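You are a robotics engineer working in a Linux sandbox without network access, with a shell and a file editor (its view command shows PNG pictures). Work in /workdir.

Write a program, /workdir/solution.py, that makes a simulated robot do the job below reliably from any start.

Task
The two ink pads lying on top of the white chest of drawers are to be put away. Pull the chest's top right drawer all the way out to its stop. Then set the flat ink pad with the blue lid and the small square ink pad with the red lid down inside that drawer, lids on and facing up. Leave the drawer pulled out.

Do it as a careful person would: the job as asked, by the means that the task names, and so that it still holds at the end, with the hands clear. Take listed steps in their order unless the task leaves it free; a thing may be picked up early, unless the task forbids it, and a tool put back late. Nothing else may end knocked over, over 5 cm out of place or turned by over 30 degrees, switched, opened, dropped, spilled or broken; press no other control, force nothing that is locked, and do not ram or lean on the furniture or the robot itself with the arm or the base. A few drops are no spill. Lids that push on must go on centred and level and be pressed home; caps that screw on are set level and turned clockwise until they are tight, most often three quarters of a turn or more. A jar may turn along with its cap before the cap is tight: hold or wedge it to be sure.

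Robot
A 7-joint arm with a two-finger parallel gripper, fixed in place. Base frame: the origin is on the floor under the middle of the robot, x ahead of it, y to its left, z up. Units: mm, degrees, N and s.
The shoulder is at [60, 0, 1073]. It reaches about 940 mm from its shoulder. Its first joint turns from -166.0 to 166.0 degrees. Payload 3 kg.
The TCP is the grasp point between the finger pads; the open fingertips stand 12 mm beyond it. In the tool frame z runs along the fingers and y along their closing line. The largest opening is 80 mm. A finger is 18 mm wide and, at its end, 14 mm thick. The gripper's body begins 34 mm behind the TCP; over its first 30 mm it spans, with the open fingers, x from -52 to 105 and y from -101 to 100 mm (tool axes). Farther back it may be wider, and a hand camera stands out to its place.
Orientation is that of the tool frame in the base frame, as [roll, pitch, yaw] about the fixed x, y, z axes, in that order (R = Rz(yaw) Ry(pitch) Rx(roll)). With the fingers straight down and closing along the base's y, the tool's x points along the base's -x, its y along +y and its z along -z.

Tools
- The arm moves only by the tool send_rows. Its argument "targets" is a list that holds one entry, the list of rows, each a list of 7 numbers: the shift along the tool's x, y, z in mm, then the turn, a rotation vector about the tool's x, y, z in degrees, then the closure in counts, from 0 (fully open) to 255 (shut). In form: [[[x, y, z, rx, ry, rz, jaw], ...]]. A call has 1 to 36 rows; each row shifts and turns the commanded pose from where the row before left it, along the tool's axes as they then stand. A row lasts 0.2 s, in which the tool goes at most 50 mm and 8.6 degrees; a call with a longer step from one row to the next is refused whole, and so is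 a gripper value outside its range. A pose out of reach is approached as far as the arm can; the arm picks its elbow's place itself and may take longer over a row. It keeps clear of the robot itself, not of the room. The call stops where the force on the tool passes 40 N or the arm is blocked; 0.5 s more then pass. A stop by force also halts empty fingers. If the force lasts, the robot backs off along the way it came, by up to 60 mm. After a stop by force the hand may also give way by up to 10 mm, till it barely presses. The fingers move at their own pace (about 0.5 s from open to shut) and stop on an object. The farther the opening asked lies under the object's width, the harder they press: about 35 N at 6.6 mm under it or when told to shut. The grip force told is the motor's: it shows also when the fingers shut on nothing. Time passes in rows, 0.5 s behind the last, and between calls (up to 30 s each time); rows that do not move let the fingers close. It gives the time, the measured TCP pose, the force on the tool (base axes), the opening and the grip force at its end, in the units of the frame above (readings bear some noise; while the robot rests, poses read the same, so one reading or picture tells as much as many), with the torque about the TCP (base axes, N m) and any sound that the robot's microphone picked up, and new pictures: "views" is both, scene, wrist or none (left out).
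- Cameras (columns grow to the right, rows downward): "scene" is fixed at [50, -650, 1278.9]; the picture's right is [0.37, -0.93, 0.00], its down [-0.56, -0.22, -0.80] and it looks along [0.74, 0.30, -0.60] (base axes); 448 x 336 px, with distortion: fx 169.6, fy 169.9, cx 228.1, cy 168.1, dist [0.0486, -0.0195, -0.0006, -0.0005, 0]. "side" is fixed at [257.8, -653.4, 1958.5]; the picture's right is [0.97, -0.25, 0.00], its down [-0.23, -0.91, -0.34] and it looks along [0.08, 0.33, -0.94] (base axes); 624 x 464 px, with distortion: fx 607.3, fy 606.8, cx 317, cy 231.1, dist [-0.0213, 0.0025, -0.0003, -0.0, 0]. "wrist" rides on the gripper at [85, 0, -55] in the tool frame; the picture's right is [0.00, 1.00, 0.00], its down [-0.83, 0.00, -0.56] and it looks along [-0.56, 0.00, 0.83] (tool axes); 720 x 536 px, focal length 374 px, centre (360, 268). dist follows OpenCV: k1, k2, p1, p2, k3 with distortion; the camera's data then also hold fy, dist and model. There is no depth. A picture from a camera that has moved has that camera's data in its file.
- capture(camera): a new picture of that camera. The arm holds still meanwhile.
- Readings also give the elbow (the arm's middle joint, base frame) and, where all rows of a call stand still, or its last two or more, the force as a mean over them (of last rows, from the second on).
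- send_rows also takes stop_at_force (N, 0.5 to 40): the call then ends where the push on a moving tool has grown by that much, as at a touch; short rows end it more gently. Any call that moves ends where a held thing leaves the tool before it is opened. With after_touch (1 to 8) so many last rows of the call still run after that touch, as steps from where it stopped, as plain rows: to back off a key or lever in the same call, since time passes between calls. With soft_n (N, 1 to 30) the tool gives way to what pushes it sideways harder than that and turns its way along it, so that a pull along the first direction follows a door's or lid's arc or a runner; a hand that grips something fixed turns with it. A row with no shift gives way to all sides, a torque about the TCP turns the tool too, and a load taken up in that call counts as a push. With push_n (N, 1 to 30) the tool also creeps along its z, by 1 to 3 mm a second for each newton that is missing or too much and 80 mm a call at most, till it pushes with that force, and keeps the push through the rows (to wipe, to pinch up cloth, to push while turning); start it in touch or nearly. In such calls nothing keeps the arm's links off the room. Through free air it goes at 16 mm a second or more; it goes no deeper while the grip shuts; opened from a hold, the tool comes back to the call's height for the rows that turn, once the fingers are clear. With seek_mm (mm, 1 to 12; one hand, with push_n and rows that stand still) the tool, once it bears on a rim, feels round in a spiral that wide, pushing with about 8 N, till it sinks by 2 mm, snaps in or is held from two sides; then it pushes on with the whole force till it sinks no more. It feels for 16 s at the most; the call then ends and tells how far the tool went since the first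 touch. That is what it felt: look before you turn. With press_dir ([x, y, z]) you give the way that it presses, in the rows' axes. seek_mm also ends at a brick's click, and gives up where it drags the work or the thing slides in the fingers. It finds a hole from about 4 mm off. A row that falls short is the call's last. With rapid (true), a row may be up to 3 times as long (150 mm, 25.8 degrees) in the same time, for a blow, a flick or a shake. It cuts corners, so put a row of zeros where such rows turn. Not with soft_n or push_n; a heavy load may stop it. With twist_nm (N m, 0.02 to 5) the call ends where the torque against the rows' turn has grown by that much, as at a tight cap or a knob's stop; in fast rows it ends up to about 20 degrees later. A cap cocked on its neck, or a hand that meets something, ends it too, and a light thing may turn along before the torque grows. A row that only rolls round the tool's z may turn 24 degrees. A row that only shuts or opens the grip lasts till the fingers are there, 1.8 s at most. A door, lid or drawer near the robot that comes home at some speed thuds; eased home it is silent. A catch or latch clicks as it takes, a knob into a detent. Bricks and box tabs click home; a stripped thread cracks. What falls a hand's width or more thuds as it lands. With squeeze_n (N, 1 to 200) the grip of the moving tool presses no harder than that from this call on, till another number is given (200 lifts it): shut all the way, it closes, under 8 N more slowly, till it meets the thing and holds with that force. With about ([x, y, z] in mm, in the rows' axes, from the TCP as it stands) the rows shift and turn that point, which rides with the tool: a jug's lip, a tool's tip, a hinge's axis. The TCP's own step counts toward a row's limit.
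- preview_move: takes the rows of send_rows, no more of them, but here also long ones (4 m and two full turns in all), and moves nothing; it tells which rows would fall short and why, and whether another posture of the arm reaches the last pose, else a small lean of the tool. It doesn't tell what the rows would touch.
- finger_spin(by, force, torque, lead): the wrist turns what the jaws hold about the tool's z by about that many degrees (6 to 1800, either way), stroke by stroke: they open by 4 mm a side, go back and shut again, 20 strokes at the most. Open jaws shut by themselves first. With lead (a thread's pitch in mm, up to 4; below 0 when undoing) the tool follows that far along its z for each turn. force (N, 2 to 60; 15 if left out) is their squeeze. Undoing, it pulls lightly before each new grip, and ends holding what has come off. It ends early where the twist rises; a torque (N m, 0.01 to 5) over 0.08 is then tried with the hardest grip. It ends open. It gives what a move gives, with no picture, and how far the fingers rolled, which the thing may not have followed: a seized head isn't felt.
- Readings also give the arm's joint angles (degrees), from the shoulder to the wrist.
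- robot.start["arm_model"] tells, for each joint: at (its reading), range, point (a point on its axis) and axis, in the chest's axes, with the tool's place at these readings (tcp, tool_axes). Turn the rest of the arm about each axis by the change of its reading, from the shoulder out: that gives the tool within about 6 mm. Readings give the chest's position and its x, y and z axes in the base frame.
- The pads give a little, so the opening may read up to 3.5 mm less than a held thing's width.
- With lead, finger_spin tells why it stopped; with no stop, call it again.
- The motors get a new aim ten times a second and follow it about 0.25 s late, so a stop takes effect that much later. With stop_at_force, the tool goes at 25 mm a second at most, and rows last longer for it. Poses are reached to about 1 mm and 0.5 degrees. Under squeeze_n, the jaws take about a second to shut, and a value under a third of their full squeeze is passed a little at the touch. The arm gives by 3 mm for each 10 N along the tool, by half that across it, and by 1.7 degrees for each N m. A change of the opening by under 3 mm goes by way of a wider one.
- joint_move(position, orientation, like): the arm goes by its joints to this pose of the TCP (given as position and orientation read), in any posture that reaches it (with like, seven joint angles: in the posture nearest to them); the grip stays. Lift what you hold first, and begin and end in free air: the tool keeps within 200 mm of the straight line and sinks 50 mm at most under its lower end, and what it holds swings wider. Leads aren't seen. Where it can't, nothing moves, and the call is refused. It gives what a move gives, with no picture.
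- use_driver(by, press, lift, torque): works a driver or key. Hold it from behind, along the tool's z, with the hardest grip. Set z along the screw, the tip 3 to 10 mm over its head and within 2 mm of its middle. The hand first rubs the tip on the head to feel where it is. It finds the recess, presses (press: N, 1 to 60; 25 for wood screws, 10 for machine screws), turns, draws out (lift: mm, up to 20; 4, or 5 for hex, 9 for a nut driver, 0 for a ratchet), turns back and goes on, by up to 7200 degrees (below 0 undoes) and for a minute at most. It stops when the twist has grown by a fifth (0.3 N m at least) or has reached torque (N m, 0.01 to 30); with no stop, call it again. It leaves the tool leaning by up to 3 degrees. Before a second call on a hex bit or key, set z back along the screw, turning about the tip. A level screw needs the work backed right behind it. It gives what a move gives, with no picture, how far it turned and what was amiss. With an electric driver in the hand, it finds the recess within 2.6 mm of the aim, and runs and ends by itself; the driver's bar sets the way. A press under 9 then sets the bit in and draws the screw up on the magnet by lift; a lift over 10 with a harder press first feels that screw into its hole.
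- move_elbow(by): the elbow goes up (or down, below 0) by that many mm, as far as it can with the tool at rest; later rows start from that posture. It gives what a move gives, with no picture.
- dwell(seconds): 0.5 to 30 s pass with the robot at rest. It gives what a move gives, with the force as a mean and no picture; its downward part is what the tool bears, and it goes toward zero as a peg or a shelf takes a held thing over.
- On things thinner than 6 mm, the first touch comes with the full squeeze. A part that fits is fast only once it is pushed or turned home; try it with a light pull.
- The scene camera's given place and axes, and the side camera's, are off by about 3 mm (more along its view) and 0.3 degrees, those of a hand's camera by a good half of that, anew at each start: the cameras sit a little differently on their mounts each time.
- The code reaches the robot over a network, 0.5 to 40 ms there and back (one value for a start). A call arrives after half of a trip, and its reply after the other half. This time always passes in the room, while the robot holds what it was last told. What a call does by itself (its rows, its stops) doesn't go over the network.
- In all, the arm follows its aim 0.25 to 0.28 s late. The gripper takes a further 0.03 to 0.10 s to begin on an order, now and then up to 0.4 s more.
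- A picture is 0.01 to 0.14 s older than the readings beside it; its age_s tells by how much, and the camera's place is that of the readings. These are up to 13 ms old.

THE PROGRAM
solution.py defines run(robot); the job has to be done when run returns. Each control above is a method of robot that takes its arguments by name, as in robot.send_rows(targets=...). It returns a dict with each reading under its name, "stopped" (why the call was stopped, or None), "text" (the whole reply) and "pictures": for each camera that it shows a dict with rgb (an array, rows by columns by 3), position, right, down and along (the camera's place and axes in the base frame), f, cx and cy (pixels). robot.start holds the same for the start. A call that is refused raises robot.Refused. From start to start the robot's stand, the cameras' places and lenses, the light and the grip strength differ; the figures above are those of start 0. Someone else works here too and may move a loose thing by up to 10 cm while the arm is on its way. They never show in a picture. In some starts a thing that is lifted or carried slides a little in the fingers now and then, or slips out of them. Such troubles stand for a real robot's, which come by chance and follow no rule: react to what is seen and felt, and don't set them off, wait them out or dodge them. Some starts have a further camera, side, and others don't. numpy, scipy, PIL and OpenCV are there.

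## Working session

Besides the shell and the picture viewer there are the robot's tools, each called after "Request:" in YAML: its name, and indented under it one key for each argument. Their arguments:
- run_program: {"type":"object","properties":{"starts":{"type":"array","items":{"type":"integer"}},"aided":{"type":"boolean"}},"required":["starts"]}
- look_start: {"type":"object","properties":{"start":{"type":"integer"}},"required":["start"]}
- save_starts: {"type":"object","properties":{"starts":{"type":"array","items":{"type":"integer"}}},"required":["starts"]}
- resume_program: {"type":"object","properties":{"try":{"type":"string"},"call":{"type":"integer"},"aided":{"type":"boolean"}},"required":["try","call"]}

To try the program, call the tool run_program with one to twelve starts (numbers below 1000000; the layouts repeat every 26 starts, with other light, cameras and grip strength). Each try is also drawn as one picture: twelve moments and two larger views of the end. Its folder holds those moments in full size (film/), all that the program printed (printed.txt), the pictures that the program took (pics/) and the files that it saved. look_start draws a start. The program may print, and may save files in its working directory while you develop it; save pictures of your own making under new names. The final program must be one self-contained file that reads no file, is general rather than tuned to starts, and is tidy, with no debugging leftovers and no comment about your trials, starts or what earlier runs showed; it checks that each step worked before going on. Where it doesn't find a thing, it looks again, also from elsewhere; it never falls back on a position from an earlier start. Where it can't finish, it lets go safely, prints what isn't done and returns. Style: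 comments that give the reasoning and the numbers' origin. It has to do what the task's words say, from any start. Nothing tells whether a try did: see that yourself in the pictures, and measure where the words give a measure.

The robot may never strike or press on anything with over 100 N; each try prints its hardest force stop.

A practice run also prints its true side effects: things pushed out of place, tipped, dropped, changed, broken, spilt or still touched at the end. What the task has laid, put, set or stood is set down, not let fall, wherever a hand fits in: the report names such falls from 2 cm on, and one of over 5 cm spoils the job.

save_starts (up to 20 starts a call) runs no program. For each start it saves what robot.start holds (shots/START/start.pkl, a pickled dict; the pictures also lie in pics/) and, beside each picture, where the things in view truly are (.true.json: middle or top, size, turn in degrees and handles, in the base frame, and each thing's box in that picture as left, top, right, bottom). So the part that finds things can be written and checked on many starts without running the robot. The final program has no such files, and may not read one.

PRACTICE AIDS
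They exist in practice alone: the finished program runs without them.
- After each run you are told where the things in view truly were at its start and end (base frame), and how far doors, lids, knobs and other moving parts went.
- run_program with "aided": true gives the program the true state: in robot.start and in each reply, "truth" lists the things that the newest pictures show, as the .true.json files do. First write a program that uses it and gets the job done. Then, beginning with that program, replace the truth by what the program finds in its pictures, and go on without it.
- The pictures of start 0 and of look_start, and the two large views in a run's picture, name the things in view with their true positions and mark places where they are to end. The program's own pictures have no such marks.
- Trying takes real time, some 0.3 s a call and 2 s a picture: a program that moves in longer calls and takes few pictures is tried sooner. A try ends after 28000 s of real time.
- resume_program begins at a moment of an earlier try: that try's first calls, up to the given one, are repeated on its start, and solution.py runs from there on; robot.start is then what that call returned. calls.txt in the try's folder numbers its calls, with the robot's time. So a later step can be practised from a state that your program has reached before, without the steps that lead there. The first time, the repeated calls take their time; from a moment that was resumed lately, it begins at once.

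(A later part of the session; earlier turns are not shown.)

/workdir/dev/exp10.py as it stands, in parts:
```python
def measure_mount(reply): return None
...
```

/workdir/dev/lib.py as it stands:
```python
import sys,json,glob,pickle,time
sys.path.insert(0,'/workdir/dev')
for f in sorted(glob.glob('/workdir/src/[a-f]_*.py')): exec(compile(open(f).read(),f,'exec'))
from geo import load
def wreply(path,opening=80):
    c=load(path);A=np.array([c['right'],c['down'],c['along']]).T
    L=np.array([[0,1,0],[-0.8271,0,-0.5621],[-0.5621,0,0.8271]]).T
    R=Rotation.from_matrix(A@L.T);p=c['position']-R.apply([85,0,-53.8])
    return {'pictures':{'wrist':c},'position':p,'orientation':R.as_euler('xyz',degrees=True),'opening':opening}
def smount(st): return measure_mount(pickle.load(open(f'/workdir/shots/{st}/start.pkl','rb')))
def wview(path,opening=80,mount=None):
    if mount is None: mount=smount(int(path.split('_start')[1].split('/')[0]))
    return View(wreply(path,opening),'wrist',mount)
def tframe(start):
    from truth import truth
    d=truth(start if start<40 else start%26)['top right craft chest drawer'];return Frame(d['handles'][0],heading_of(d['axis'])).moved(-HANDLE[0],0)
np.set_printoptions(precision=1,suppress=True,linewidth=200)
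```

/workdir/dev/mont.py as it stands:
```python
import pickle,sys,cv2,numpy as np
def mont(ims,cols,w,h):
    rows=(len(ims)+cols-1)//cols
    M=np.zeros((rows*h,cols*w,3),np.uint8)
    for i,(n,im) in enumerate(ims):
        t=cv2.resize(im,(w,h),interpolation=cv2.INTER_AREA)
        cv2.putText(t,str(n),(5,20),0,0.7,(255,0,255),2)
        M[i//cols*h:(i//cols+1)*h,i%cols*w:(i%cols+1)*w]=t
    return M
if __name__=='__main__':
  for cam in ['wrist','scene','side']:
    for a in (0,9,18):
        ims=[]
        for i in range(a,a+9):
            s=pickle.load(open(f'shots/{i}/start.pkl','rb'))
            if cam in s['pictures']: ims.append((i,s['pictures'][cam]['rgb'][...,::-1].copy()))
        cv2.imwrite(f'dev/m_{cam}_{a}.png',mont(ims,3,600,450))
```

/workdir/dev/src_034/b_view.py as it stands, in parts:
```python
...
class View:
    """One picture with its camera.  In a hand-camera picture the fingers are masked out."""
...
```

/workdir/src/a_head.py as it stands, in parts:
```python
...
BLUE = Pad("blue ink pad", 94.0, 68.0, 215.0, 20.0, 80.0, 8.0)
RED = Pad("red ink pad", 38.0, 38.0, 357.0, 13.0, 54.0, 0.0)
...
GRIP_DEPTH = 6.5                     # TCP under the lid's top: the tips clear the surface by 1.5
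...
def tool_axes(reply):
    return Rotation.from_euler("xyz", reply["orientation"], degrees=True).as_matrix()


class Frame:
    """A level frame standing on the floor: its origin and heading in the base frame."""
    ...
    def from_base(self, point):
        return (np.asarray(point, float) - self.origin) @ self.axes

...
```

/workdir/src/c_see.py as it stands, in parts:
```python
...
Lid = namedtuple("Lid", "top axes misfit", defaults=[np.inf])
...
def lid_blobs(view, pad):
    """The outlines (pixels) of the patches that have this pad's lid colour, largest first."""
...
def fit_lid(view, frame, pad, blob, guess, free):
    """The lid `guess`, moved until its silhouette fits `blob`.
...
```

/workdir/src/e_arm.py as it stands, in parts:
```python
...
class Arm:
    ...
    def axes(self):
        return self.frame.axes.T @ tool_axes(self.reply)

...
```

```bash
cd /workdir; cat dev/ev.sh dev/lg.sh dev/build.sh dev/tail.py; ls runs/047_start3119 runs/047_start3119/*/ | head -80; cat runs/047_start3119/printed.txt
```

```text
#!/bin/bash
# ev.sh RUN [FROM] : events, with the truth of the pads at each locate
python3 - "$@" <<'PY'
import re,sys
last=''
fr=int(sys.argv[2]) if len(sys.argv)>2 else 36; to=int(sys.argv[3]) if len(sys.argv)>3 else 9999
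n=0
for l in open(f'/workdir/runs/{sys.argv[1]}/log.txt'):
    l=re.sub(r' +',' ',l.strip()).replace('[ ','[').replace(' ]',']')
    if l[0]!='*':
        last=l; n=int(l.split()[0])
        h=re.search(r'\b(pop|snap|thud)',l)
        if h and fr<=n<=to: print('   heard',h[1],'@',n)
        continue
    if not fr<=n<=to or re.search(r'fetch|hover|see_drawer|touch_lid|seat_lid|room_beside|let_go|choose_spot',l): continue
    l=re.sub(r'(pick|slide|press_home)\( (\w+) Lid\([^)]*\)',r'\1(\2',l).replace('; the commanded pose is now the measured one','')
    if 'locate' in l:
        k='blue' if 'blu' in l else 'red'
        m=re.search(r'\['+k+r' lid (\[[^]]*\][^]]*)\]',last); l+='  TRUE '+(m[1] if m else '?')
    print(l[2:190])
PY
#!/bin/bash
# lg.sh RUN FROM TO : calls FROM..TO of the log, shortened
awk -v a=$2 -v b=$3 '{n=($1=="*")?substr($2,2)+0:$1+0; if($2=="plan")n=m; m=n; if(n>=a&&n<=b)print}' /workdir/runs/$1/log.txt | sed -E "s/ send / /; s/stopped in row ([0-9]+): the force on the tool changed.{0,45}/TOUCH \1 /; s/\{'stop_at_force': ([0-9]+)\}/feel\1/; s/\{'views': 'wrist'\}/look/; s/ +/ /g" | sed -E "${4:-s/ \[(blue|red).*//}" | cut -c1-230
#!/bin/bash
cd /workdir; cat src/[a-f]_*.py > solution.py; [ "$1" = dev ] && cat dev/tail.py >> solution.py; python3 -c "import ast;ast.parse(open('solution.py').read())"; wc -l solution.py


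# ---- development logging
import functools, sys
np.set_printoptions(precision=1, suppress=True, linewidth=220)
_LOG = []; _N = [0]
def _fmt(x):
    if isinstance(x, Lid): return f"Lid({x.top},{heading_of(x.axes[:,0]):.1f},tilt {np.degrees(np.arccos(np.clip(x.axes[2,2],-1,1))):.1f})"
    if isinstance(x, Pad): return x.name[:3]
    if isinstance(x, (View, Job, Arm)) or callable(x): return ""
    if isinstance(x, np.ndarray): return str(x) if x.size < 5 else ""
    if isinstance(x, (tuple, list)): return "(" + " ".join(map(_fmt, x)) + ")"
    if isinstance(x, float): return f"{x:.1f}"
    if isinstance(x, Frame): return f"F({x.origin[:2]},{x.heading:.2f})"
    return str(x)
def _wrap(owner, name):
    f = getattr(owner, name)
    @functools.wraps(f)
    def g(*a, **k):
        try:
            r = f(*a, **k)
        except Exception as e:
            _LOG.append(f"* @{_N[0]} {name}{_fmt(a)} !! {e}"); raise
        _LOG.append(f"* @{_N[0]} {name}{_fmt(a)} -> {_fmt(r)}" + (f" travel {a[0].travel:.1f}" if 'pull' in name else "") + (f" {_fmt(a[0].arm.frame)}" if name in ('find_chest','survey') else "") + (f" rel {a[0].arm.axes.T@(r.top-a[0].arm.point)}" if name=='held_lid' else ""))
        return r
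    setattr(owner, name, g)
for _n in list(vars(Job)):
    if not _n.startswith('_') and _n not in ('surface', 'hand_fits', 'look_down', 'clutter', 'within_box', 'places_to_look', 'spot_lid'): _wrap(Job, _n)
_pg = plan_grasp
def plan_grasp(*a):
    r = _pg(*a); _LOG.append(f"* plan -> {_fmt(r)}"); return r
class _Spy:
    def __init__(s, robot): s.r = robot; s.start = robot.start; s.Refused = robot.Refused; s.n = 0; s.job = None
    def __getattr__(s, name):
        f = getattr(s.r, name)
        def g(**k):
            l = f(**k); s.n += 1; _N[0] = s.n
            fr = _JOB[0].arm.frame
            o = {x: k[x] for x in k if x not in ('targets', 'press_dir', 'camera', 'position', 'orientation', 'like')}
            t = ""
            for th in (l.get('truth') or []):
                if th['name'].startswith(('blue ink', 'red ink', 'bundle')): t += f" [{th['name'].replace(' ink pad','').replace(' ink cube','').replace('bundle of envelopes','env')} {fr.from_base(th['centre'])} y{(th.get('yaw',0)-fr.heading+180)%360-180:.0f} t{th.get('tilt')}]"
            if 'position' in l:
                _LOG.append(f"{s.n} {name[:4]} {len(k['targets'][0]) if 'targets' in k else ''} {o or ''} t{l['time']} p{fr.from_base(l['position'])} F{l['force']} op {l['opening']} q{np.round(l['joint angles']).astype(int)} e{np.round(fr.from_base(l['elbow'])).astype(int)} {(l['stopped'] or '')[:90]} {l.get('heard','')}{t}")
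            return l
        return g
_JOB = []
_init = Job.__init__
def _init2(s, robot): _JOB[:] = [s]; _init(s, robot)
Job.__init__ = _init2
_run = run
def run(robot):
    try: _run(_Spy(robot))
    finally: open('log.txt', 'w').write("\n".join(_LOG) + "\n")
runs/047_start3119:
calls.txt
film
film.png
log.txt
pics
printed.txt
solution.py

runs/047_start3119/film/:
00_0s.png
01_21s.png
02_41s.png
03_67s.png
04_87s.png
05_103s.png
06_120s.png
07_145s.png
08_179s.png
09_217s.png
10_255s.png
11_293s.png

runs/047_start3119/pics/:
000_scene.json
000_scene.png
000_side.json
000_side.png
000_wrist.json
000_wrist.png
003_wrist.json
003_wrist.png
006_wrist.json
006_wrist.png
008_wrist.json
008_wrist.png
011_wrist.json
011_wrist.png
030_wrist.json
030_wrist.png
045_wrist.json
045_wrist.png
048_wrist.json
048_wrist.png
051_wrist.json
051_wrist.png
054_wrist.json
054_wrist.png
057_wrist.json
057_wrist.png
074_wrist.json
074_wrist.png
077_wrist.json
077_wrist.png
080_wrist.json
080_wrist.png
090_wrist.json
090_wrist.png
098_wrist.json
098_wrist.png
102_wrist.json
102_wrist.png
104_wrist.json
104_wrist.png
107_wrist.json
107_wrist.png
109_wrist.json
109_wrist.png
111_wrist.json
111_wrist.png
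115_wrist.json
115_wrist.png
117_wrist.json
117_wrist.png
120_wrist.json
120_wrist.png
129_wrist.json
129_wrist.png
134_wrist.json
134_wrist.png
Trying again: a move was stopped: stopped in row 5: the held thing left the tool; the commanded pose is now the measured one.
Going on without it: the blue ink pad was not found lying lid up.
Going on without it: the blue ink pad was not found lying lid up.
Not done: putting the blue ink pad away.
```

```bash
cd /workdir; cut -c1-220 runs/047_start3119/log.txt | sed -n 20,110p
```

```text
17 send 29 {'stop_at_force': 30} t40.8 p[160.5  -0.9 750.3] F[3.1, 1.0, 0.4] op 11.8 q[  0  49  19 123 116  65 -83] e[ 495   93 1223]  
18 send 1  t41.9 p[161.8  -1.3 751.1] F[-0.2, -0.5, -0.5] op 80.0 q[  0  49  19 124 116  65 -83] e[ 496   96 1223]  
19 send 2  t42.8 p[191.   15.5 758. ] F[0.6, 0.1, 0.4] op 80.0 q[ -2  46  18 128 114  67 -83] e[ 514  101 1236]  
20 send 5  t44.4 p[201.6  22.9 949.4] F[0.5, -0.1, 0.0] op 80.0 q[ -6  12  23 143 114  65 -63] e[ 612   -5 1367]  
* @20 pull_handle() -> None travel 137.7
21 send 18  t48.5 p[ 210.3   -1.9 1039.7] F[-0.3, -0.1, -0.3] op 80.0 q[ 10   5  26 116  -4  72  -7] e[ 620  -63 1380]  
22 join   t49.9 p[ 210.3   -2.1 1040.1] F[-0.4, 0.3, -0.2] op 80.0 q[ 31   4   5 116  -2  72  -8] e[ 621  -71 1381]  
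23 send 1 {'views': 'wrist'} t50.6 p[ 210.3   -1.9 1040. ] F[-0.3, 0.2, -0.5] op 80.0 q[ 31   4   5 116  -2  72  -8] e[ 621  -71 1381]  
* @23 see_drawer() -> ( 142.5)
24 send 1  t51.9 p[ 210.4   -1.9 1040. ] F[0.0, -0.3, 0.7] op 0.0 q[ 31   4   5 116  -2  72  -8] e[ 621  -71 1381]  
25 send 5  t53.5 p[ 86.4   0.8 894.5] F[1.6, -0.1, 0.5] op 0.0 q[36 35  1 93 -3 64 -6] e[ 479  -55 1287]  
26 send 1  t54.2 p[ 88.3   0.2 890.8] F[0.4, 0.6, 0.9] op 0.0 q[36 34  1 95 -3 63 -6] e[ 481  -53 1288]  
27 send 14 {'stop_at_force': 5} t57.5 p[ 89.2   0.7 823.7] F[0.4, -0.5, -0.8] op 0.0 q[36 40  1 95 -3 56 -6] e[ 459  -50 1259]  
28 send 34 {'stop_at_force': 20} t67.0 p[301.8  -0.7 823.4] F[0.5, 1.1, 0.4] op 0.0 q[ 32  13   1 143  -4  35  -8] e[ 574  -55 1361] stopped in row 29: the force on the tool changed by as much as was asked; the commanded
29 send 1  t67.7 p[292.5   0.4 822.6] F[0.0, 0.5, -0.2] op 0.0 q[ 32  15   1 141  -4  36  -8] e[ 567  -55 1360]  
30 send 9 {'stop_at_force': 20} t69.2 p[302.    0.8 823.4] F[1.2, 1.7, -1.6] op 0.0 q[ 32  13   1 143  -4  34  -8] e[ 574  -56 1363] stopped in row 3: the force on the tool changed by as much as was asked; the commanded 
31 send 1  t69.9 p[291.4  -0.5 823.2] F[-0.5, -0.7, 0.1] op 0.0 q[ 32  15   1 140  -4  36  -8] e[ 568  -56 1358]  
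32 send 1  t71.2 p[291.6  -0.6 823.2] F[0.1, -1.1, 0.9] op 79.8 q[ 32  15   1 140  -4  36  -8] e[ 568  -56 1358]  
* @32 pull_panel() -> True travel 346.3
33 send 5  t72.7 p[293.3   1.1 929.9] F[-0.2, -0.1, -0.5] op 79.8 q[ 32   0   2 140  -3  52  -9] e[ 639  -73 1391]  
34 send 4  t74.1 p[ 209.7   -2.6 1041.2] F[-0.2, -0.5, -0.3] op 79.8 q[ 32   4   4 116  -2  73  -8] e[ 619  -71 1383]  
35 send 1 {'views': 'wrist'} t74.8 p[ 210.2   -2.3 1041.3] F[0.0, 0.5, -0.5] op 79.8 q[ 32   4   4 116  -2  73  -8] e[ 620  -75 1382]  
* @35 see_drawer() -> ( 344.0)
* @35 open_drawer() -> None
36 send 1  t75.7 p[ 210.2   -2.3 1041.3] F[0.9, 0.3, -0.3] op 79.8 q[ 32   4   4 116  -2  73  -8] e[ 620  -75 1382]  
37 send 1  t76.4 p[ 208.6    0.6 1039.6] F[0.1, -0.3, 0.3] op 79.8 q[ 32   5   4 115  -3  73  -8] e[ 616  -71 1382]  
38 send 1 {'views': 'wrist'} t77.1 p[ 208.7    0.5 1039.6] F[-0.3, 0.3, 0.5] op 79.8 q[ 32   5   4 115  -3  73  -8] e[ 616  -71 1382]  
* @38 see_drawer() -> ( 344.0)
39 send 6  t79.1 p[ 148.2 -186.9 1170. ] F[-0.1, -0.7, -0.9] op 79.8 q[41  4 13 99 -1 77 11] e[ 621 -103 1384]  
40 send 1 {'views': 'wrist'} t79.8 p[ 148.5 -186.7 1170. ] F[0.5, 0.2, -0.4] op 79.8 q[ 41   4  13 100  -1  77  10] e[ 621 -103 1384]  
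* @40 survey() -> None F([636.3 445.5],224.78)
41 send 30  t86.8 p[ -20.  -360.6 1001.3] F[0.7, 1.2, 0.1] op 79.8 q[  34   41   36   90  -45   26 -153] e[ 462  -91 1267]  
42 send 1 {'views': 'wrist'} t87.6 p[ -19.6 -360.3 1001.2] F[-0.5, 0.5, 0.1] op 79.8 q[  34   41   36   90  -45   26 -153] e[ 462  -91 1267]  
* @42 locate( blu) -> (Lid([ -55.6 -375.   880. ],90.0,tilt 0.0) )
* plan -> (90.0 ([ -50. -380.] [ -40. -380.] [ -28. -368.] [ -24. -352.]))
43 send 3  t89.3 p[ -59.9 -375.   943.1] F[0.6, -0.4, 1.1] op 79.8 q[  44   60   37   59  -37   53 -166] e[ 416 -137 1177]  
44 send 1  t90.0 p[ -59.8 -377.9  937.5] F[-0.1, 0.1, 0.4] op 79.8 q[  44   60   36   60  -38   52 -165] e[ 417 -136 1175]  
45 send 1 {'views': 'wrist'} t90.7 p[ -59.8 -377.9  937.4] F[-0.1, -0.3, -0.2] op 79.8 q[  44   60   36   60  -38   52 -165] e[ 418 -139 1172]  
* @45 hover( blu Lid([ -55.6 -375.   880. ],90.0,tilt 0.0) [-4.5 -1.7 14.2] ) -> Lid([ -55.9 -374.9  880. ],90.5,tilt 0.0)
46 send 1  t92.0 p[ -59.8 -377.9  937.4] F[-0.3, -0.5, -0.2] op 0.0 q[  44   60   36   60  -38   52 -165] e[ 418 -139 1172]  
47 send 2  t93.0 p[ -60.2 -377.1  903.2] F[-0.9, 0.7, 0.1] op 0.0 q[  45   62   35   60  -39   49 -164] e[ 412 -136 1161]  
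48 send 1  t93.7 p[ -61.1 -375.2  907.2] F[-0.5, -0.2, -0.7] op 0.0 q[  45   62   35   60  -39   50 -165] e[ 413 -135 1164]  
49 send 1  t94.4 p[ -60.1 -377.1  905.9] F[-1.0, 0.1, 0.2] op 0.0 q[  45   62   35   60  -39   50 -164] e[ 413 -139 1162]  
50 send 7 {'stop_at_force': 3.0} t96.2 p[ -60.3 -377.1  894.2] F[-0.4, -0.4, 0.4] op 0.0 q[  45   63   35   60  -39   49 -164] e[ 411 -135 1157] stopped in row 7: the force on the tool changed by as much as was asked; th
* @50 touch_lid( blu [ -60.5 -376.5  894.2]) -> None
51 send 2 {'push_n': 5.0} t97.1 p[ -55.2 -380.7  894.1] F[0.3, -0.2, 4.8] op 0.0 q[  45   62   35   62  -39   48 -163] e[ 411 -136 1162]  
52 send 3 {'push_n': 5.0} t98.2 p[ -44.1 -381.7  894. ] F[0.0, -0.2, 4.0] op 0.0 q[  44   60   35   66  -40   46 -162] e[ 416 -130 1172]  
53 send 5 {'push_n': 5.0} t99.8 p[ -33.3 -370.7  894. ] F[0.3, 0.8, 4.2] op 0.0 q[  41   57   35   72  -40   44 -161] e[ 419 -117 1189]  
54 send 5 {'push_n': 5.0} t101.3 p[ -27.6 -353.8  894. ] F[0.0, -0.1, 4.2] op 0.0 q[  39   55   36   77  -40   42 -161] e[ 426 -108 1200]  
* @54 slide( blu Lid([ -55.6 -375.   880. ],90.0,tilt 0.0) ([ -50. -380.] [ -40. -380.] [ -28. -368.] [ -24. -352.])) -> None
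* @54 fetch( blu Lid([ -55.6 -375.   880. ],90.0,tilt 0.0)  -1) -> None
55 send 2  t102.2 p[ -29.  -352.9  926.5] F[-0.4, -0.2, 0.2] op 0.0 q[  38   52   37   76  -39   45 -162] e[ 428 -102 1218]  
56 send 1  t103.3 p[ -29.  -353.1  926.4] F[0.2, -1.0, 0.4] op 80.0 q[  38   52   37   76  -39   45 -162] e[ 428 -104 1215]  
57 send 1  t104.0 p[ -29.3 -352.4  930.7] F[-0.5, -0.8, 0.7] op 80.0 q[  38   52   37   76  -39   45 -162] e[ 426 -103 1215]  
58 send 3  t105.1 p[  14.5 -337.2  999.6] F[0.1, -0.4, -0.4] op 80.0 q[  30   34   37  101  -45   21 -150] e[ 485  -77 1298]  
59 send 1 {'views': 'wrist'} t105.8 p[  14.2 -337.3  999.7] F[0.5, -0.4, -0.1] op 80.0 q[  30   34   37  101  -45   21 -150] e[ 485  -77 1298]  
* @59 locate( blu) -> (Lid([ -23.9 -351.6  880. ],90.2,tilt 0.0) )
* plan -> (90.2 ())
60 send 28  t112.7 p[ 212.3   -1.3 1042.7] F[-0.7, 0.5, -0.2] op 80.0 q[ 29   4   7 116  -2  73  -8] e[ 621  -74 1383]  
61 send 1 {'views': 'wrist'} t113.5 p[ 212.2   -1.3 1042.7] F[0.0, 0.6, -0.5] op 80.0 q[ 29   4   7 116  -2  73  -8] e[ 621  -74 1383]  
* @61 see_drawer() -> ( 344.2)
* @61 choose_spot( blu Lid([ -23.9 -351.6  880. ],90.2,tilt 0.0) -1) -> [236. -24.]
62 send 13  t117.2 p[ -26.  -344.2  921.8] F[-0.1, 0.3, -0.3] op 80.0 q[ 53  61  22  48 -20  74 -65] e[ 418 -165 1162]  
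63 send 1  t117.9 p[ -22.6 -344.1  924.6] F[-0.3, -0.4, 0.7] op 80.0 q[ 52  59  22  52 -20  72 -64] e[ 422 -161 1171]  
64 send 1 {'views': 'wrist'} t118.6 p[ -22.7 -344.   924.8] F[0.5, 0.2, -0.1] op 80.0 q[ 52  59  22  52 -20  72 -64] e[ 422 -161 1171]  
* @64 hover( blu Lid([ -23.9 -351.6  880. ],90.2,tilt 0.0) [-0.  8.  0.] ) -> Lid([ -24.1 -352.7  880. ],90.1,tilt 0.0)
65 send 1  t119.8 p[ -22.6 -343.9  924.7] F[-0.2, 0.4, -0.8] op 80.0 q[ 52  59  22  52 -20  72 -64] e[ 422 -161 1171]  
66 send 2  t120.7 p[ -24.9 -344.2  899.8] F[-0.3, 0.6, 0.1] op 80.0 q[ 53  61  22  51 -20  71 -64] e[ 419 -164 1160]  
67 send 1  t121.4 p[ -23.7 -344.6  900.4] F[0.1, -0.5, -0.4] op 80.0 q[ 53  60  22  52 -20  70 -64] e[ 418 -164 1162]  
68 send 16 {'stop_at_force': 3.0} t125.2 p[ -24.1 -343.7  872.4] F[-0.3, 1.0, 0.0] op 80.0 q[ 52  63  22  52 -20  68 -64] e[ 415 -163 1148] stopped in row 16: the force on the tool changed by as much as was asked; the co
69 send 1  t125.9 p[ -22.8 -344.5  874.5] F[0.1, -0.7, -0.9] op 80.0 q[ 52  62  22  53 -20  68 -64] e[ 415 -161 1153]  
70 send 1  t126.8 p[ -22.8 -344.5  874.5] F[0.0, 0.6, 0.1] op 67.6 q[ 52  62  22  53 -20  68 -64] e[ 415 -161 1153]  
* @70 pick( blu Lid([ -23.9 -351.6  880. ],90.2,tilt 0.0) 90.2) -> None
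71 send 2  t127.7 p[ -21.9 -343.6  913.4] F[0.7, -0.6, -1.0] op 67.6 q[ 52  59  22  53 -20  71 -64] e[ 420 -162 1172]  
72 send 1 {'views': 'wrist'} t128.4 p[ -21.4 -344.5  914.5] F[1.0, 0.9, -0.5] op 67.6 q[ 52  59  22  53 -20  71 -64] e[ 420 -162 1171]  
* @72 slippage( blu) -> [-0.3  1.3]
73 send 1  t129.2 p[ -41.2 -342.2  916.6] F[1.6, 0.2, 0.4] op 67.6 q[ 57  70  20  31 -20  81 -68] e[ 415 -188 1109]  
74 send 12  t132.2 p[-46.7 -81.4 910.6] F[0.5, 0.1, 0.0] op 67.5 q[  25   56   33   62  -29   69 -168] e[ 423  -28 1190]  
75 send 5  t134.4 p[ 61.  -23.1 915.9] F[0.5, -0.3, -0.2] op 0.1 q[   7   36   38   99  -27   54 -170] e[ 503   15 1286] stopped in row 5: the held thing left the tool; the commanded pose is now the measured one thud
* @75 carry( blu [236. -24.]) !! a move was stopped: stopped in row 5: the held thing left the tool; the commanded pose is now the measured one
* @75 fetch( blu Lid([ -23.9 -351.6  880. ],90.2,tilt 0.0)  -1) !! a move was stopped: stopped in row 5: the held thing left the tool; the commanded pose is now the measured one
* @75 let_go() -> None
76 send 1  t135.2 p[ 61.  -23.  929.5] F[0.1, 0.9, -0.6] op 0.1 q[   6   35   38   98  -26   55 -170] e[ 507   18 1292]  
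77 send 1  t136.3 p[ 61.1 -23.  930.1] F[1.0, -0.2, 1.0] op 79.9 q[   6   35   38   98  -26   56 -170] e[ 507   18 1292]  
78 send 2  t137.9 p[124.2  -1.9 930.4] F[-0.3, -0.5, 0.1] op 79.9 q[  -2   25   41  114  -22   49 -174] e[ 552   13 1335]  
79 send 1 {'views': 'wrist'} t139.4 p[124.2  -1.9 930.4] F[0.8, -0.2, 1.1] op 79.9 q[  -2   25   41  114  -22   49 -174] e[ 552   13 1335]  
80 send 25  t145.0 p[ 211.1    1.2 1038.5] F[0.0, -0.8, 0.2] op 79.9 q[ 10   5  26 116  -4  73  -7] e[ 618  -61 1378]  
81 join   t146.5 p[ 211.2    1.5 1038.7] F[-0.1, 0.3, -0.5] op 79.9 q[ 31   4   4 116  -2  73  -8] e[ 617  -71 1380]  
82 send 1 {'views': 'wrist'} t147.2 p[ 211.2    1.5 1038.5] F[0.6, 0.2, -0.8] op 79.9 q[ 31   4   4 116  -2  73  -8] e[ 619  -75 1381]  
* @82 see_drawer() -> ( 344.0)
83 send 6  t149.2 p[ 150.9 -184.9 1169.5] F[1.1, -0.9, -0.6] op 79.9 q[ 40   3  14 100  -1  77  11] e[ 623 -101 1384]  
```

```bash
cd /workdir; dev/ev.sh 047_start2609 36 200; cat runs/047_start2609/printed.txt | sort | uniq -c
```

```text
@36 locate( blu) -> (Lid([-57.7 -374.1 880.],90.1,tilt 0.0) )  TRUE ?
plan -> (90.1 ([-54. -380.] [-42. -380.] [-30. -368.] [-30. -294.] [-24. -288.]))
@46 slide(blu ([-54. -380.] [-42. -380.] [-30. -368.] [-30. -294.] [-24. -288.])) -> None
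@51 locate( blu) -> (Lid([-24.6 -287.5 880.],90.2,tilt 0.0) )  TRUE ?
plan -> (90.2 ())
@61 pick(blu 90.2) -> None
@62 carry( blu [236. -24.]) !! a move was stopped: stopped in row 2: the held thing left the tool
@67 locate( blu) -> (Lid([-23.8 -286.9 880.],88.7,tilt 0.0) )  TRUE ?
plan -> (88.7 ())
@76 pick(blu 88.7) -> None
@78 slippage( blu) -> [-0.4 0.3]
@80 carry( blu [236. -24.]) !! a move was stopped: stopped in row 10: the held thing left the tool
@85 locate( blu) -> (Lid([-36. -213.6 886.2],120.5,tilt 10.3) )  TRUE ?
plan -> (120.5 ([-38. -214.]))
@91 slide(blu ([-38. -214.])) -> None
@96 locate( blu) -> (Lid([-39.2 -215. 886.5],120.7,tilt 9.1) )  TRUE ?
plan -> (120.7 ([-42. -216.]))
@102 slide(blu ([-42. -216.])) -> None
@107 locate( blu) -> (Lid([-44.4 -217.4 887.8],120.8,tilt 9.7) )  TRUE ?
plan -> (120.8 ([-44. -216.]))
@113 slide(blu ([-44. -216.])) -> None
@118 locate( blu) -> (Lid([-44.4 -217.7 887.2],121.1,tilt 9.0) )  TRUE ?
plan -> (121.1 ([-44. -216.]))
@124 slide(blu ([-44. -216.])) -> None
@129 locate( blu) -> (Lid([-44. -218.4 887.5],121.2,tilt 10.0) )  TRUE ?
plan -> (121.2 ([-44. -216.]))
@135 slide(blu ([-44. -216.])) -> None
@140 locate( blu) -> (Lid([-45.2 -217.7 887.5],121.5,tilt 8.9) )  TRUE ?
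plan -> (121.5 ([-44. -218.]))
@146 slide(blu ([-44. -218.])) -> None
@151 locate( blu) -> (Lid([-44.2 -217.9 887.5],122.0,tilt 9.7) )  TRUE ?
plan -> (122.0 ([-44. -216.]))
@157 slide(blu ([-44. -216.])) -> None
@162 locate( blu) -> (Lid([-45.2 -216.3 887.5],122.1,tilt 9.5) )  TRUE ?
plan -> (122.1 ([-44. -216.]))
@168 slide(blu ([-44. -216.])) -> None
@173 locate( blu) -> (Lid([-44.7 -216.8 887.5],122.2,tilt 9.4) )  TRUE ?
plan -> (122.2 ([-44. -218.]))
@179 slide(blu ([-44. -218.])) -> None
@184 locate( blu) -> (Lid([-44.1 -218.9 887.4],122.1,tilt 9.9) )  TRUE ?
plan -> (122.1 ([-44. -216.]))
@190 slide(blu ([-44. -216.])) -> None
@195 locate( blu) -> (Lid([-43.8 -216.7 887.4],122.6,tilt 9.0) )  TRUE ?
plan -> (122.6 ([-44. -218.]))
      1 Not done: putting the blue ink pad away.
      1 Trying again: a move was stopped: stopped in row 10: the held thing left the tool; the commanded pose is now the measured one.
      1 Trying again: a move was stopped: stopped in row 2: the held thing left the tool; the commanded pose is now the measured one.
```

```bash
cd /workdir; dev/ev.sh 047_start2710 36 130; cat runs/047_start2710/printed.txt | uniq -c
```

```text
@40 survey() -> None F([665.6 -85.5],179.99)
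@44 locate( blu) -> (Lid([-56.2 -376. 880.],90.1,tilt 0.0) )  TRUE ?
plan -> (90.1 ())
@55 pick(blu 90.1) -> None
@57 slippage( blu) -> [-0.8 -0.4]
@62 slippage( blu) -> [-79.3 -0.8]
@64 carry( blu [236. -24.]) -> None
@68 locate( blu) -> (Lid([198.5 -24.2 730.2],2.9,tilt 19.3) )  TRUE ?
plan -> (182.9 ())
@80 pick(blu 182.9) -> None
@82 slippage( blu) -> [1. 0.4]
@84 slippage( blu) -> [-76.2 -3.6]
@86 carry( blu [236. -24.]) -> None
@91 locate( blu) -> (Lid([197. -23.7 729.2],0.7,tilt 19.1) )  TRUE ?
plan -> (180.7 ())
@104 pick(blu 180.7) -> None
@106 slippage( blu) -> [1.2 1.4]
@109 slippage( blu) -> [-75.3 -3.]
@111 carry( blu [236. -24.]) -> None
@115 locate( blu) -> (Lid([203.5 -27.8 729.4],5.6,tilt 17.6) )  TRUE ?
plan -> (None ())
@115 put_away( blu) -> False
@119 locate( red) -> (Lid([-53.3 -106. 880.],0.2,tilt 0.0) )  TRUE ?
plan -> (180.2 ())
@124 locate( red) -> (Lid([-53.6 -105.9 880.],-179.8,tilt 0.0) )  TRUE ?
plan -> (-179.8 ())
@129 locate( red) -> (Lid([-53.5 -106.2 880.],0.5,tilt 0.0) )  TRUE ?
plan -> (180.5 ())
      1 Going on without it: the hand cannot get at the blue ink pad.
     16 Trying again: there is no free place for the red ink pad in the drawer.
      1 Going on without it: the hand cannot get at the blue ink pad.
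     16 Trying again: there is no free place for the red ink pad in the drawer.
      1 Not done: putting the blue ink pad away.
      1 Not done: putting the red ink pad away.
```

```bash
cd /workdir; ls runs/047_start2710/pics | grep png | tr '\n' ' '; dev/lg.sh 047_start2710 55 68; cat dev/show.py
```

```text
000_scene.png 000_side.png 000_wrist.png 003_wrist.png 006_wrist.png 008_wrist.png 011_wrist.png 030_wrist.png 045_wrist.png 048_wrist.png 051_wrist.png 054_wrist.png 056_wrist.png 059_wrist.png 061_wrist.png 072_wrist.png 078_wrist.png 085_wrist.png 089_wrist.png 093_wrist.png 102_wrist.png 104_wrist.png 112_wrist.png 117_wrist.png 120_wrist.png 130_wrist.png 133_wrist.png 140_wrist.png 144_wrist.png 147_wrist.png 150_wrist.png 153_wrist.png 156_wrist.png 160_wrist.png 163_wrist.png 166_wrist.png 169_wrist.png 172_wrist.png 175_wrist.png 177_wrist.png 181_wrist.png 183_wrist.png 187_wrist.png 189_wrist.png 192_wrist.png 196_wrist.png 199_wrist.png 201_wrist.png 205_wrist.png 207_wrist.png 210_wrist.png 213_wrist.png 216_wrist.png 218_wrist.png 222_wrist.png 224_wrist.png 227_wrist.png 231_wrist.png 234_wrist.png 236_wrist.png 238_wrist.png 242_wrist.png 247_wrist.png 250_wrist.png 253_wrist.png 256_wrist.png 259_wrist.png 261_wrist.png 264_wrist.png 267_wrist.png 270_wrist.png 272_wrist.png 275_wrist.png 278_wrist.png 281_wrist.png 284_wrist.png 287_wrist.png 290_wrist.png 293_wrist.png 295_wrist.png 298_wrist.png 300_wrist.png 304_wrist.png 306_wrist.png 309_wrist.png 311_wrist.png 315_wrist.png 318_wrist.png 321_wrist.png 323_wrist.png 326_wrist.png 329_wrist.png 332_wrist.png 334_wrist.png 336_wrist.png 55 1 t111.2 p[ -56.5 -368.8 873.4] F[-0.2, -0.7, -0.1] op 67.9 q[ 13 44 13 84 -11 53 -61] e[ 339 -166 1244] 
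* @55 pick( blu Lid([ -56.2 -376. 880. ],90.1,tilt 0.0) 90.1) -> None
56 2 t112.2 p[ -55. -369.4 913.8] F[-0.3, 0.3, -0.3] op 67.9 q[ 13 40 14 84 -10 57 -61] e[ 352 -164 1258] 
57 1 look t112.9 p[ -55.1 -369.4 913.5] F[-0.6, -0.1, -0.7] op 67.9 q[ 13 40 14 84 -10 57 -61] e[ 352 -164 1258] 
* @57 slippage( blu) -> [-0.8 -0.4]
58 1 t113.8 p[ -46.7 -368.2 913.9] F[0.3, 0.0, -0.9] op 67.9 q[ 13 39 14 86 -10 56 -61] e[ 355 -160 1266] 
59 12 t116.7 p[-46.1 -78.2 912.6] F[-0.8, 0.5, -1.7] op 67.9 q[ -24 31 26 103 -17 50 -170] e[ 386 -25 1305] 
60 4 t118.2 p[ 60.7 -24.6 914.5] F[-0.3, 0.2, -0.7] op 67.9 q[ -35 15 29 127 -11 40 -179] e[ 458 -29 1359] 
61 8 t120.4 p[227.1 -24. 779.6] F[0.8, 0.3, -0.7] op 67.9 q[ -32 16 16 156 -27 9 -170] e[ 452 -17 1355] 
62 1 look t121.1 p[227.4 -23.9 779.2] F[-0.5, 0.8, -0.6] op 67.9 q[ -31 16 16 156 -28 9 -169] e[ 452 -17 1355] 
* @62 slippage( blu) -> [-79.3 -0.8]
63 36 {'stop_at_force': 3.0} t127.0 p[173.2 -23.7 732.1] F[-0.7, -0.2, 3.6] op 67.9 q[ -24 30 10 143 -32 9 -164] e[ 396 -6 1307] TOUCH 26 
64 1 t128.0 p[173.1 -23.6 731.3] F[-0.2, 0.0, 0.1] op 80.1 q[ -24 30 9 143 -32 9 -164] e[ 394 -5 1306] 
* @64 carry( blu [236. -24.]) -> None
* @64 fetch( blu Lid([ -56.2 -376. 880. ],90.1,tilt 0.0) -1) -> None
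65 8 t130.1 p[172.5 -25. 930.3] F[-0.5, -0.9, -0.4] op 80.1 q[ -41 -6 33 148 6 37 -192] e[ 552 -96 1395] 
66 1 t130.9 p[172.2 -24.9 930. ] F[-0.1, -0.2, 0.2] op 80.1 q[ -41 -6 33 148 5 37 -192] e[ 552 -100 1397] 
67 1 t131.6 p[154.4 1.9 930.4] F[0.0, -0.2, 0.7] op 80.1 q[ -42 -2 32 144 2 38 -192] e[ 534 -77 1393] 
68 1 look t132.4 p[154.6 1.6 930.6] F[0.3, -1.5, -0.5] op 80.1 q[ -42 -2 32 144 2 38 -192] e[ 536 -78 1393] 
* @68 locate( blu) -> (Lid([198.5 -24.2 730.2],2.9,tilt 19.3) )
* plan -> (182.9 ())
import sys,cv2,os
sys.path.insert(0,'/workdir/dev')
from mont import mont
# show.py out cols width files...
out,cols,w=sys.argv[1],int(sys.argv[2]),int(sys.argv[3])
ims=[(os.path.basename(os.path.dirname(os.path.dirname(f)))[:3]+':'+os.path.basename(f)[:-4],cv2.imread(f)) for f in sys.argv[4:]]
cv2.imwrite(out,mont(ims,cols,w,int(w*536/720)))
```

```bash
cd /workdir; python3 dev/show.py dev/v.png 2 640 runs/047_start2710/pics/{078,085,093}_wrist.png runs/047_start2710/pics/089_wrist.png
```

```text
(no output)
```

View /workdir/dev/v.png

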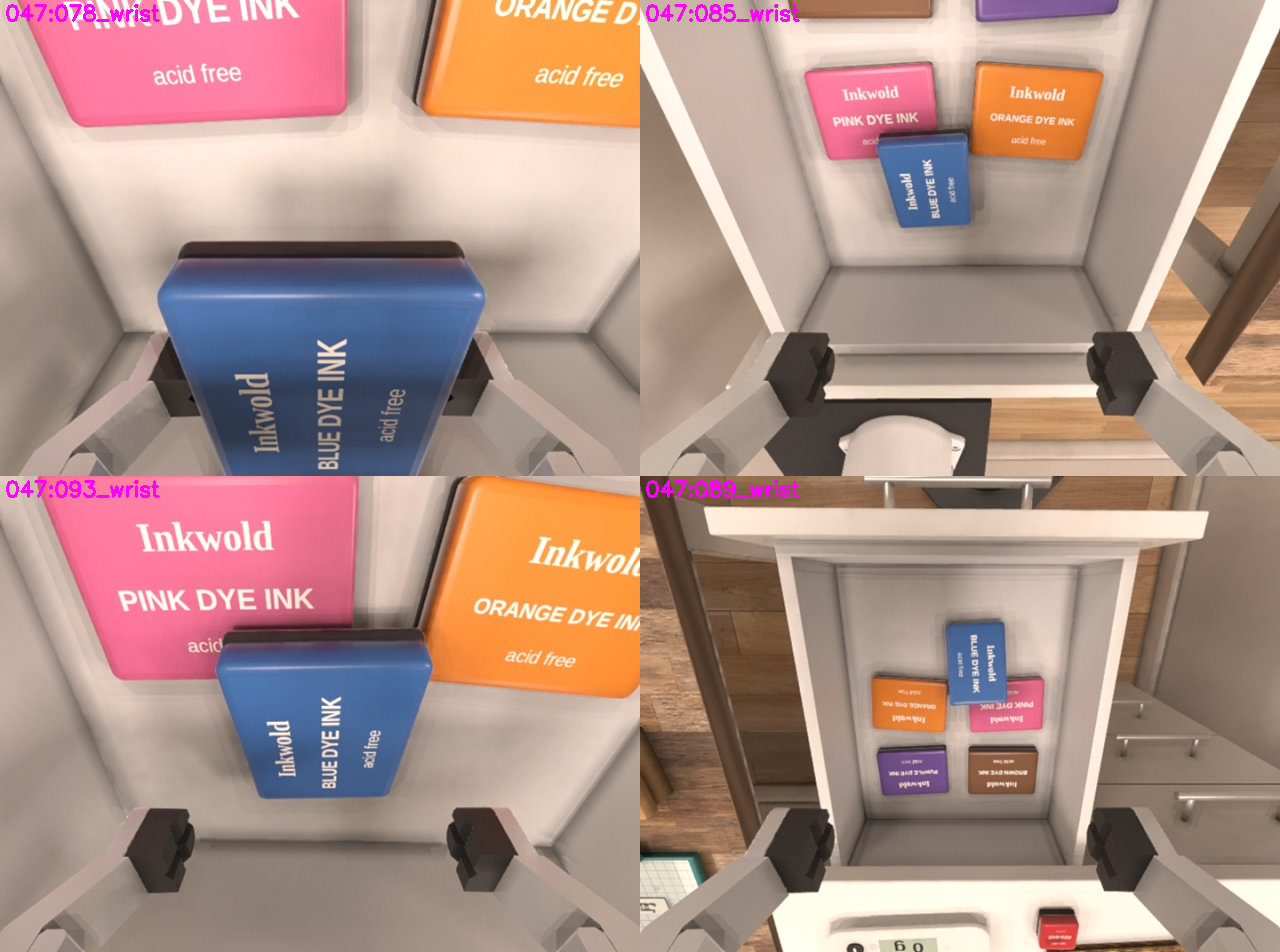

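```bash
cd /workdir; cat dev/t9.py; cat runs/047_start2710/pics/078_wrist.json; grep -n "^78\|^ *78" runs/047_start2710/calls.txt | head; sed -n 1,5p runs/047_start2710/calls.txt; cat dev/rep.py
```

```text
exec(open('/workdir/dev/lib.py').read())
import re,os
class R: pass
def frame_of(run):
    l=[x for x in open(f'/workdir/runs/{run}/log.txt') if 'find_chest' in x][0]
    m=re.search(r'F\(\[\s*(\S+)\s+(\S+)\s*\],(\S+)\)',l); return Frame((float(m[1]),float(m[2])),float(m[3]))
ims=[]
for run,pic in [a.split(':') for a in sys.argv[1:]]:
    fr=frame_of(run)
    view=wview(f'/workdir/runs/{run}/pics/{pic}_wrist.png',mount=measure_mount(wreply(f'/workdir/runs/{run}/pics/000_wrist.png',80.2)))
    job=Job.__new__(Job); job.arm=R(); job.arm.frame=fr; job.arm.shoulder=fr.from_base(SHOULDER); job.travel=345; job.last_seen={}
    lid=job.spot_lid(view,BLUE,TOP_Z); cl=job.clutter(view,TOP_Z)
    h,way=plan_grasp(BLUE,lid,cl,job.surface(TOP_Z,24.0),partial(job.hand_fits,BLUE,TOP_Z),job.arm.shoulder)
    print(run,lid.top,h,way)
    rgb,seen=view.plan(view.rgb,fr,np.arange(-300,60,0.5),np.arange(TOP_LEFT,100,0.5),TOP_Z+15)
    im=np.ascontiguousarray(rgb[...,::-1].astype(np.uint8))
    px=lambda p:(int((p[1]-TOP_LEFT)*2),int((p[0]+300)*2))
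    m=cv2.resize(cl.astype(np.uint8),None,fx=4,fy=4,interpolation=cv2.INTER_NEAREST)[:im.shape[0],:im.shape[1]]
    cv2.drawContours(im,cv2.findContours(m,cv2.RETR_LIST,cv2.CHAIN_APPROX_NONE)[0],-1,(0,0,255),1)
    for p in [lid.top[:2]]+way:
        c=[np.array(p)+lid.axes[:2,:2]@(a*47,b*34) for a,b in((1,1),(1,-1),(-1,-1),(-1,1))]
        cv2.polylines(im,[np.array([px(q) for q in c])],True,(0,255,0),1)
    cv2.line(im,(0,600),(2000,600),(255,0,0),1)
    ims.append(im[150:])
cv2.imwrite('/workdir/dev/v.png',np.vstack(ims))
{"position": [524.0, -61.6, 833.1], "right": [0.0033, -1.0, -0.0032], "down": [-0.8268, -0.0046, 0.5624], "along": [-0.5624, 0.0008, -0.8268], "f": 373.8, "cx": 360.0, "cy": 268.0, "age_s": 0.028}78:78 159.0 s send_rows
1 5.0 s send_rows
2 5.8 s send_rows
3 12.0 s send_rows
4 12.8 s send_rows
5 15.5 s send_rows
# short report of runs: rep.py RUNPREFIX
import re,sys,glob
exec(open('/workdir/dev/lib.py').read())
for d in sorted(glob.glob(f'/workdir/runs/{sys.argv[1]}_start*'),key=lambda d:int(d.split('start')[1])):
    st=int(d.split('start')[1]);T=tframe(st%26)
    try: L=open(d+'/log.txt').read().split('\n')
    except FileNotFoundError: print(d,'no log');continue
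    o=f'{st}:';Q=[]
    for l in L:
        m=re.search(r'find_chest.*F\(\[\s*(\S+)\s+(\S+)\s*\],(\S+)\)',l)
        if m: o+=f" frame {T.from_base([float(m[1]),float(m[2]),0])[:2]} {(float(m[3])-T.heading+180)%360-180:.2f}"
        m=re.search(r' q\[(.*?)\]',l)
        if m: Q.append([int(x) for x in m[1].split()])
        m=re.search(r'pull_panel.*travel (\S+)',l)
        if m: o+=' felt '+m[1]
        m=re.search(r'see_drawer.*\( (\S+)\)',l)
        if m: o+=' s'+m[1]
        m=re.search(r'slippage\( (\w+)\) -> (.*)',l)
        if m: o+=f' {m[1][0]}{m[2]}'.replace('[ ','[').replace('  ',' ')
        m=re.search(r'press_home\( (\w+) Lid\(\[(.*?)\].* (\S+)\) ->',l)
        if m: o+=f' P{m[1][0]}{np.round([float(x) for x in m[2].split()][:2])}{m[3]}'
        m=re.search(r'@(\d+) (slide|push)\( (\w+).*->',l)
        if m: o+=f' {m[2]}@{m[1]}'
    Q=np.array(Q);print(o,'q4max',Q[:,3].max(),'q7',Q[:,6].min(),Q[:,6].max(),'q2',Q[:,1].min(),Q[:,1].max())
    seen=set()
    for l in L:
        if '!!' in l:
            k=(l.split()[1],l.split('!!')[1])
            if k not in seen and 'left the tool' not in l: print('    ',l.split('(')[0],l.split('!!')[1][:130])
            seen.add(k)
        elif l[:1].isdigit():
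            rest=re.sub(r'\[(blue|red).*','',l.split(' e[')[1].split(']',1)[1]).strip()
            if rest and 'changed by as much' not in rest: print('    ',l.split(' F[')[0],rest[:75])
```

```bash
cd /workdir; cat dev/lib.py; cat > dev/t11.py <<'EOF'
# slippage offline, on every picture that a run took for it: t11.py RUN...
exec(open('/workdir/dev/lib.py').read())
import re,os,glob
def frame_of(run):
    l=[x for x in open(f'{run}/log.txt') if 'find_chest' in x][0]
    m=re.search(r'F\(\[\s*(\S+)\s+(\S+)\s*\],(\S+)\)',l); return Frame((float(m[1]),float(m[2])),float(m[3]))
def held_pics(run):
    L=open(f'{run}/log.txt').read().split('\n')
    pics=sorted(glob.glob(f'{run}/pics/*_wrist.png'))[1:]
    k=-1
    for i,l in enumerate(L):
        if "'views': 'wrist'" in l:
            k+=1; op=float(re.search(r' op (\S+)',l)[1])
            m=re.search(r'slippage\( (\w+)\) -> (.*)',L[i+1]) if i+1<len(L) else None
            if m and k<len(pics): yield pics[k],op,(BLUE if m[1]=='blu' else RED),m[2]
if __name__=='__main__':
  for run in sys.argv[1:]:
    fr=frame_of(run); mount=measure_mount(wreply(f'{run}/pics/000_wrist.png',80.2))
    for pic,op,pad,was in held_pics(run):
        r=wreply(pic,op); view=View(r,'wrist',mount)
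        point=fr.from_base(r['position']); axes=fr.axes.T@tool_axes(r)
        gripped=Lid(point-axes@[pad.offset,0,GRIP_DEPTH],axes*[1,-1,-1])
        o=''
        for b in lid_blobs(view,pad):
            lid=fit_lid(view,fr,pad,b,gripped,[0,2])
            o+=f' | a{cv2.contourArea(b):.0f} {np.round(axes.T@(lid.top-gripped.top),1)[[0,2]]} m{lid.misfit:.2f}'
        print(run[-8:],pic[-13:-10],pad.name[:3],was,o)
EOF
python3 dev/t11.py runs/047_start2710 runs/047_start2003
```

```text
import sys,json,glob,pickle,time
sys.path.insert(0,'/workdir/dev')
for f in sorted(glob.glob('/workdir/src/[a-f]_*.py')): exec(compile(open(f).read(),f,'exec'))
from geo import load
def wreply(path,opening=80):
    c=load(path);A=np.array([c['right'],c['down'],c['along']]).T
    L=np.array([[0,1,0],[-0.8271,0,-0.5621],[-0.5621,0,0.8271]]).T
    R=Rotation.from_matrix(A@L.T);p=c['position']-R.apply([85,0,-53.8])
    return {'pictures':{'wrist':c},'position':p,'orientation':R.as_euler('xyz',degrees=True),'opening':opening}
def smount(st): return measure_mount(pickle.load(open(f'/workdir/shots/{st}/start.pkl','rb')))
def wview(path,opening=80,mount=None):
    if mount is None: mount=smount(int(path.split('_start')[1].split('/')[0]))
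    return View(wreply(path,opening),'wrist',mount)
def tframe(start):
    from truth import truth
    d=truth(start if start<40 else start%26)['top right craft chest drawer'];return Frame(d['handles'][0],heading_of(d['axis'])).moved(-HANDLE[0],0)
np.set_printoptions(precision=1,suppress=True,linewidth=200)
tart2710 072 blu [-0.8 -0.4]  | a48558 [-0.3 -0.6] m0.70 | a602 [-679.9  331. ] m6.74
tart2710 078 blu [-79.3  -0.8]  | a39035 [-0.8 -1. ] m1.59 | a7050 [-78.7  -1. ] m1.45
tart2710 102 blu [1.  0.4]  | a58744 [1.5 0.2] m0.80
tart2710 104 blu [-76.2  -3.6]  | a44002 [1.2 1.1] m2.92 | a6328 [-75.8  -3.7] m1.36
tart2710 130 blu [1.2 1.4]  | a61801 [1.7 1.3] m0.74
tart2710 133 blu [-75.3  -3. ]  | a46096 [1.3 5.2] m3.80 | a7302 [-74.5  -3.2] m1.24
tart2003 082 blu [1.4 0.3]  | a65257 [1.6 0. ] m0.44
tart2003 088 blu [ 0.9 -0.7]  | a62310 [ 1.1 -0.9] m0.68
tart2003 130 red [0. 0.]  | a15996 [0. 0.] minf
tart2003 137 red [0. 0.]  | a15994 [0. 0.] minf | a521 [-210685.8  757688.6] m17.82
```

```bash
cd /workdir; python3 dev/t11.py runs/047_start* runs/034_start* runs/040_start* 2>&1 | cut -c1-150
```

```text
tart2003 082 blu [1.4 0.3]  | a65257 [1.6 0. ] m0.44
tart2003 088 blu [ 0.9 -0.7]  | a62310 [ 1.1 -0.9] m0.68
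tart2003 130 red [0. 0.]  | a15996 [0. 0.] minf
tart2003 137 red [0. 0.]  | a15994 [0. 0.] minf | a521 [-210685.8  757688.6] m17.82
tart2104 080 blu [1.  0.2]  | a70894 [1.3 0.1] m0.36
tart2104 086 blu [ 0.9 -0.3]  | a68038 [ 1.1 -0.6] m0.51
tart2104 125 red [0. 0.]  | a17155 [0. 0.] minf
tart2104 131 red [0. 0.]  | a17127 [0. 0.] minf
tart2205 084 blu [-0.1  0.5]  | a63612 [0.1 0.3] m0.53
tart2205 091 blu [-0.5  0.4]  | a61289 [-0.2  0.4] m0.69
tart2205 130 red [0. 0.]  | a15828 [0. 0.] minf
tart2205 151 red [0. 0.]  | a15860 [0. 0.] minf
tart2205 157 red [0. 0.]  | a15873 [0. 0.] minf
tart2306 062 blu [-1.4  1. ]  | a61524 [-1.2  0.9] m0.64
tart2306 068 blu [-1.8  0.9]  | a59206 [-1.6  0.8] m0.76
tart2306 139 red [0. 0.]  | a15548 [0. 0.] minf
tart2306 146 red [0. 0.]  | a15596 [0. 0.] minf | a2141 [-100268.2  312048.3] m19.17
tart2407 077 blu [1.5 1.6]  | a68150 [2.1 1.2] m0.54
tart2407 083 blu [1.2 1. ]  | a65688 [2.  0.8] m0.66
tart2407 126 red [0. 0.]  | a16608 [0. 0.] minf
tart2407 132 red [0. 0.]  | a16706 [0. 0.] minf
tart2508 063 blu [-1.2  0.2]  | a65978 [-0.8 -0.1] m0.47
tart2508 070 blu [-1.2  0.1]  | a64207 [-0.9 -0.2] m0.57
tart2508 111 red [0. 0.]  | a17974 [0. 0.] minf
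tart2508 116 red [0. 0.]  | a17962 [0. 0.] minf
tart2609 098 blu [-0.4  0.3]  | a62033 [ 0.1 -0.1] m0.37
tart2609 274 red [0. 0.]  | a15618 [0. 0.] minf
tart2609 280 red [0. 0.]  | a15632 [0. 0.] minf
tart2710 072 blu [-0.8 -0.4]  | a48558 [-0.3 -0.6] m0.70 | a602 [-679.9  331. ] m6.74
tart2710 078 blu [-79.3  -0.8]  | a39035 [-0.8 -1. ] m1.59 | a7050 [-78.7  -1. ] m1.45
tart2710 102 blu [1.  0.4]  | a58744 [1.5 0.2] m0.80
tart2710 104 blu [-76.2  -3.6]  | a44002 [1.2 1.1] m2.92 | a6328 [-75.8  -3.7] m1.36
tart2710 130 blu [1.2 1.4]  | a61801 [1.7 1.3] m0.74
tart2710 133 blu [-75.3  -3. ]  | a46096 [1.3 5.2] m3.80 | a7302 [-74.5  -3.2] m1.24
tart2811 083 blu [ 1.9 -0.3]  | a66744 [ 2.  -0.3] m0.34
tart2811 090 blu [ 1.8 -0.5]  | a65008 [ 2.  -0.5] m0.44
tart2811 131 red [0. 0.]  | a16158 [0. 0.] minf
tart2811 138 red [0. 0.]  | a16125 [0. 0.] minf
tart2912 064 blu [0.6 0.9]  | a68477 [0.6 0.9] m0.58
tart2912 071 blu [0.3 0.1]  | a65824 [0.4 0.3] m0.69
tart2912 111 red [0. 0.]  | a17988 [0. 0.] minf
tart2912 118 red [0. 0.]  | a18096 [0. 0.] minf | a537 [-185684.7  797892.1] m17.64
tart3023 083 blu [ 0.2 -0. ]  | a65316 [ 0.5 -0.2] m0.44
tart3023 091 blu [-0.2 -0.7]  | a62272 [ 0.1 -0.9] m0.61
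tart3023 132 red [0. 0.]  | a16500 [0. 0.] minf
tart3023 139 red [0. 0.]  | a16528 [0. 0.] minf | a508 [-128364.1  508316. ] m19.09
tart3119 090 blu [-0.3  1.3]  | a66105 [-0.2  1. ] m0.43
tart3119 129 red [-0.   2.3]  | a17128 [0.3 2. ] m0.15
tart3119 134 red [0.1 2.1]  | a17426 [0.3 2. ] m0.19 | a623 [-69570.6 252777.7] m17.85 | a302 [-61156.9 652465.3] m21.84
Traceback (most recent call last):
  File "/workdir/dev/t11.py", line 18, in <module>
    fr=frame_of(run); mount=measure_mount(wreply(f'{run}/pics/000_wrist.png',80.2))
  File "/workdir/dev/t11.py", line 5, in frame_of
    l=[x for x in open(f'{run}/log.txt') if 'find_chest' in x][0]
                  ~~~~^^^^^^^^^^^^^^^^^^
FileNotFoundError: [Errno 2] No such file or directory: 'runs/034_start1021/log.txt'
```

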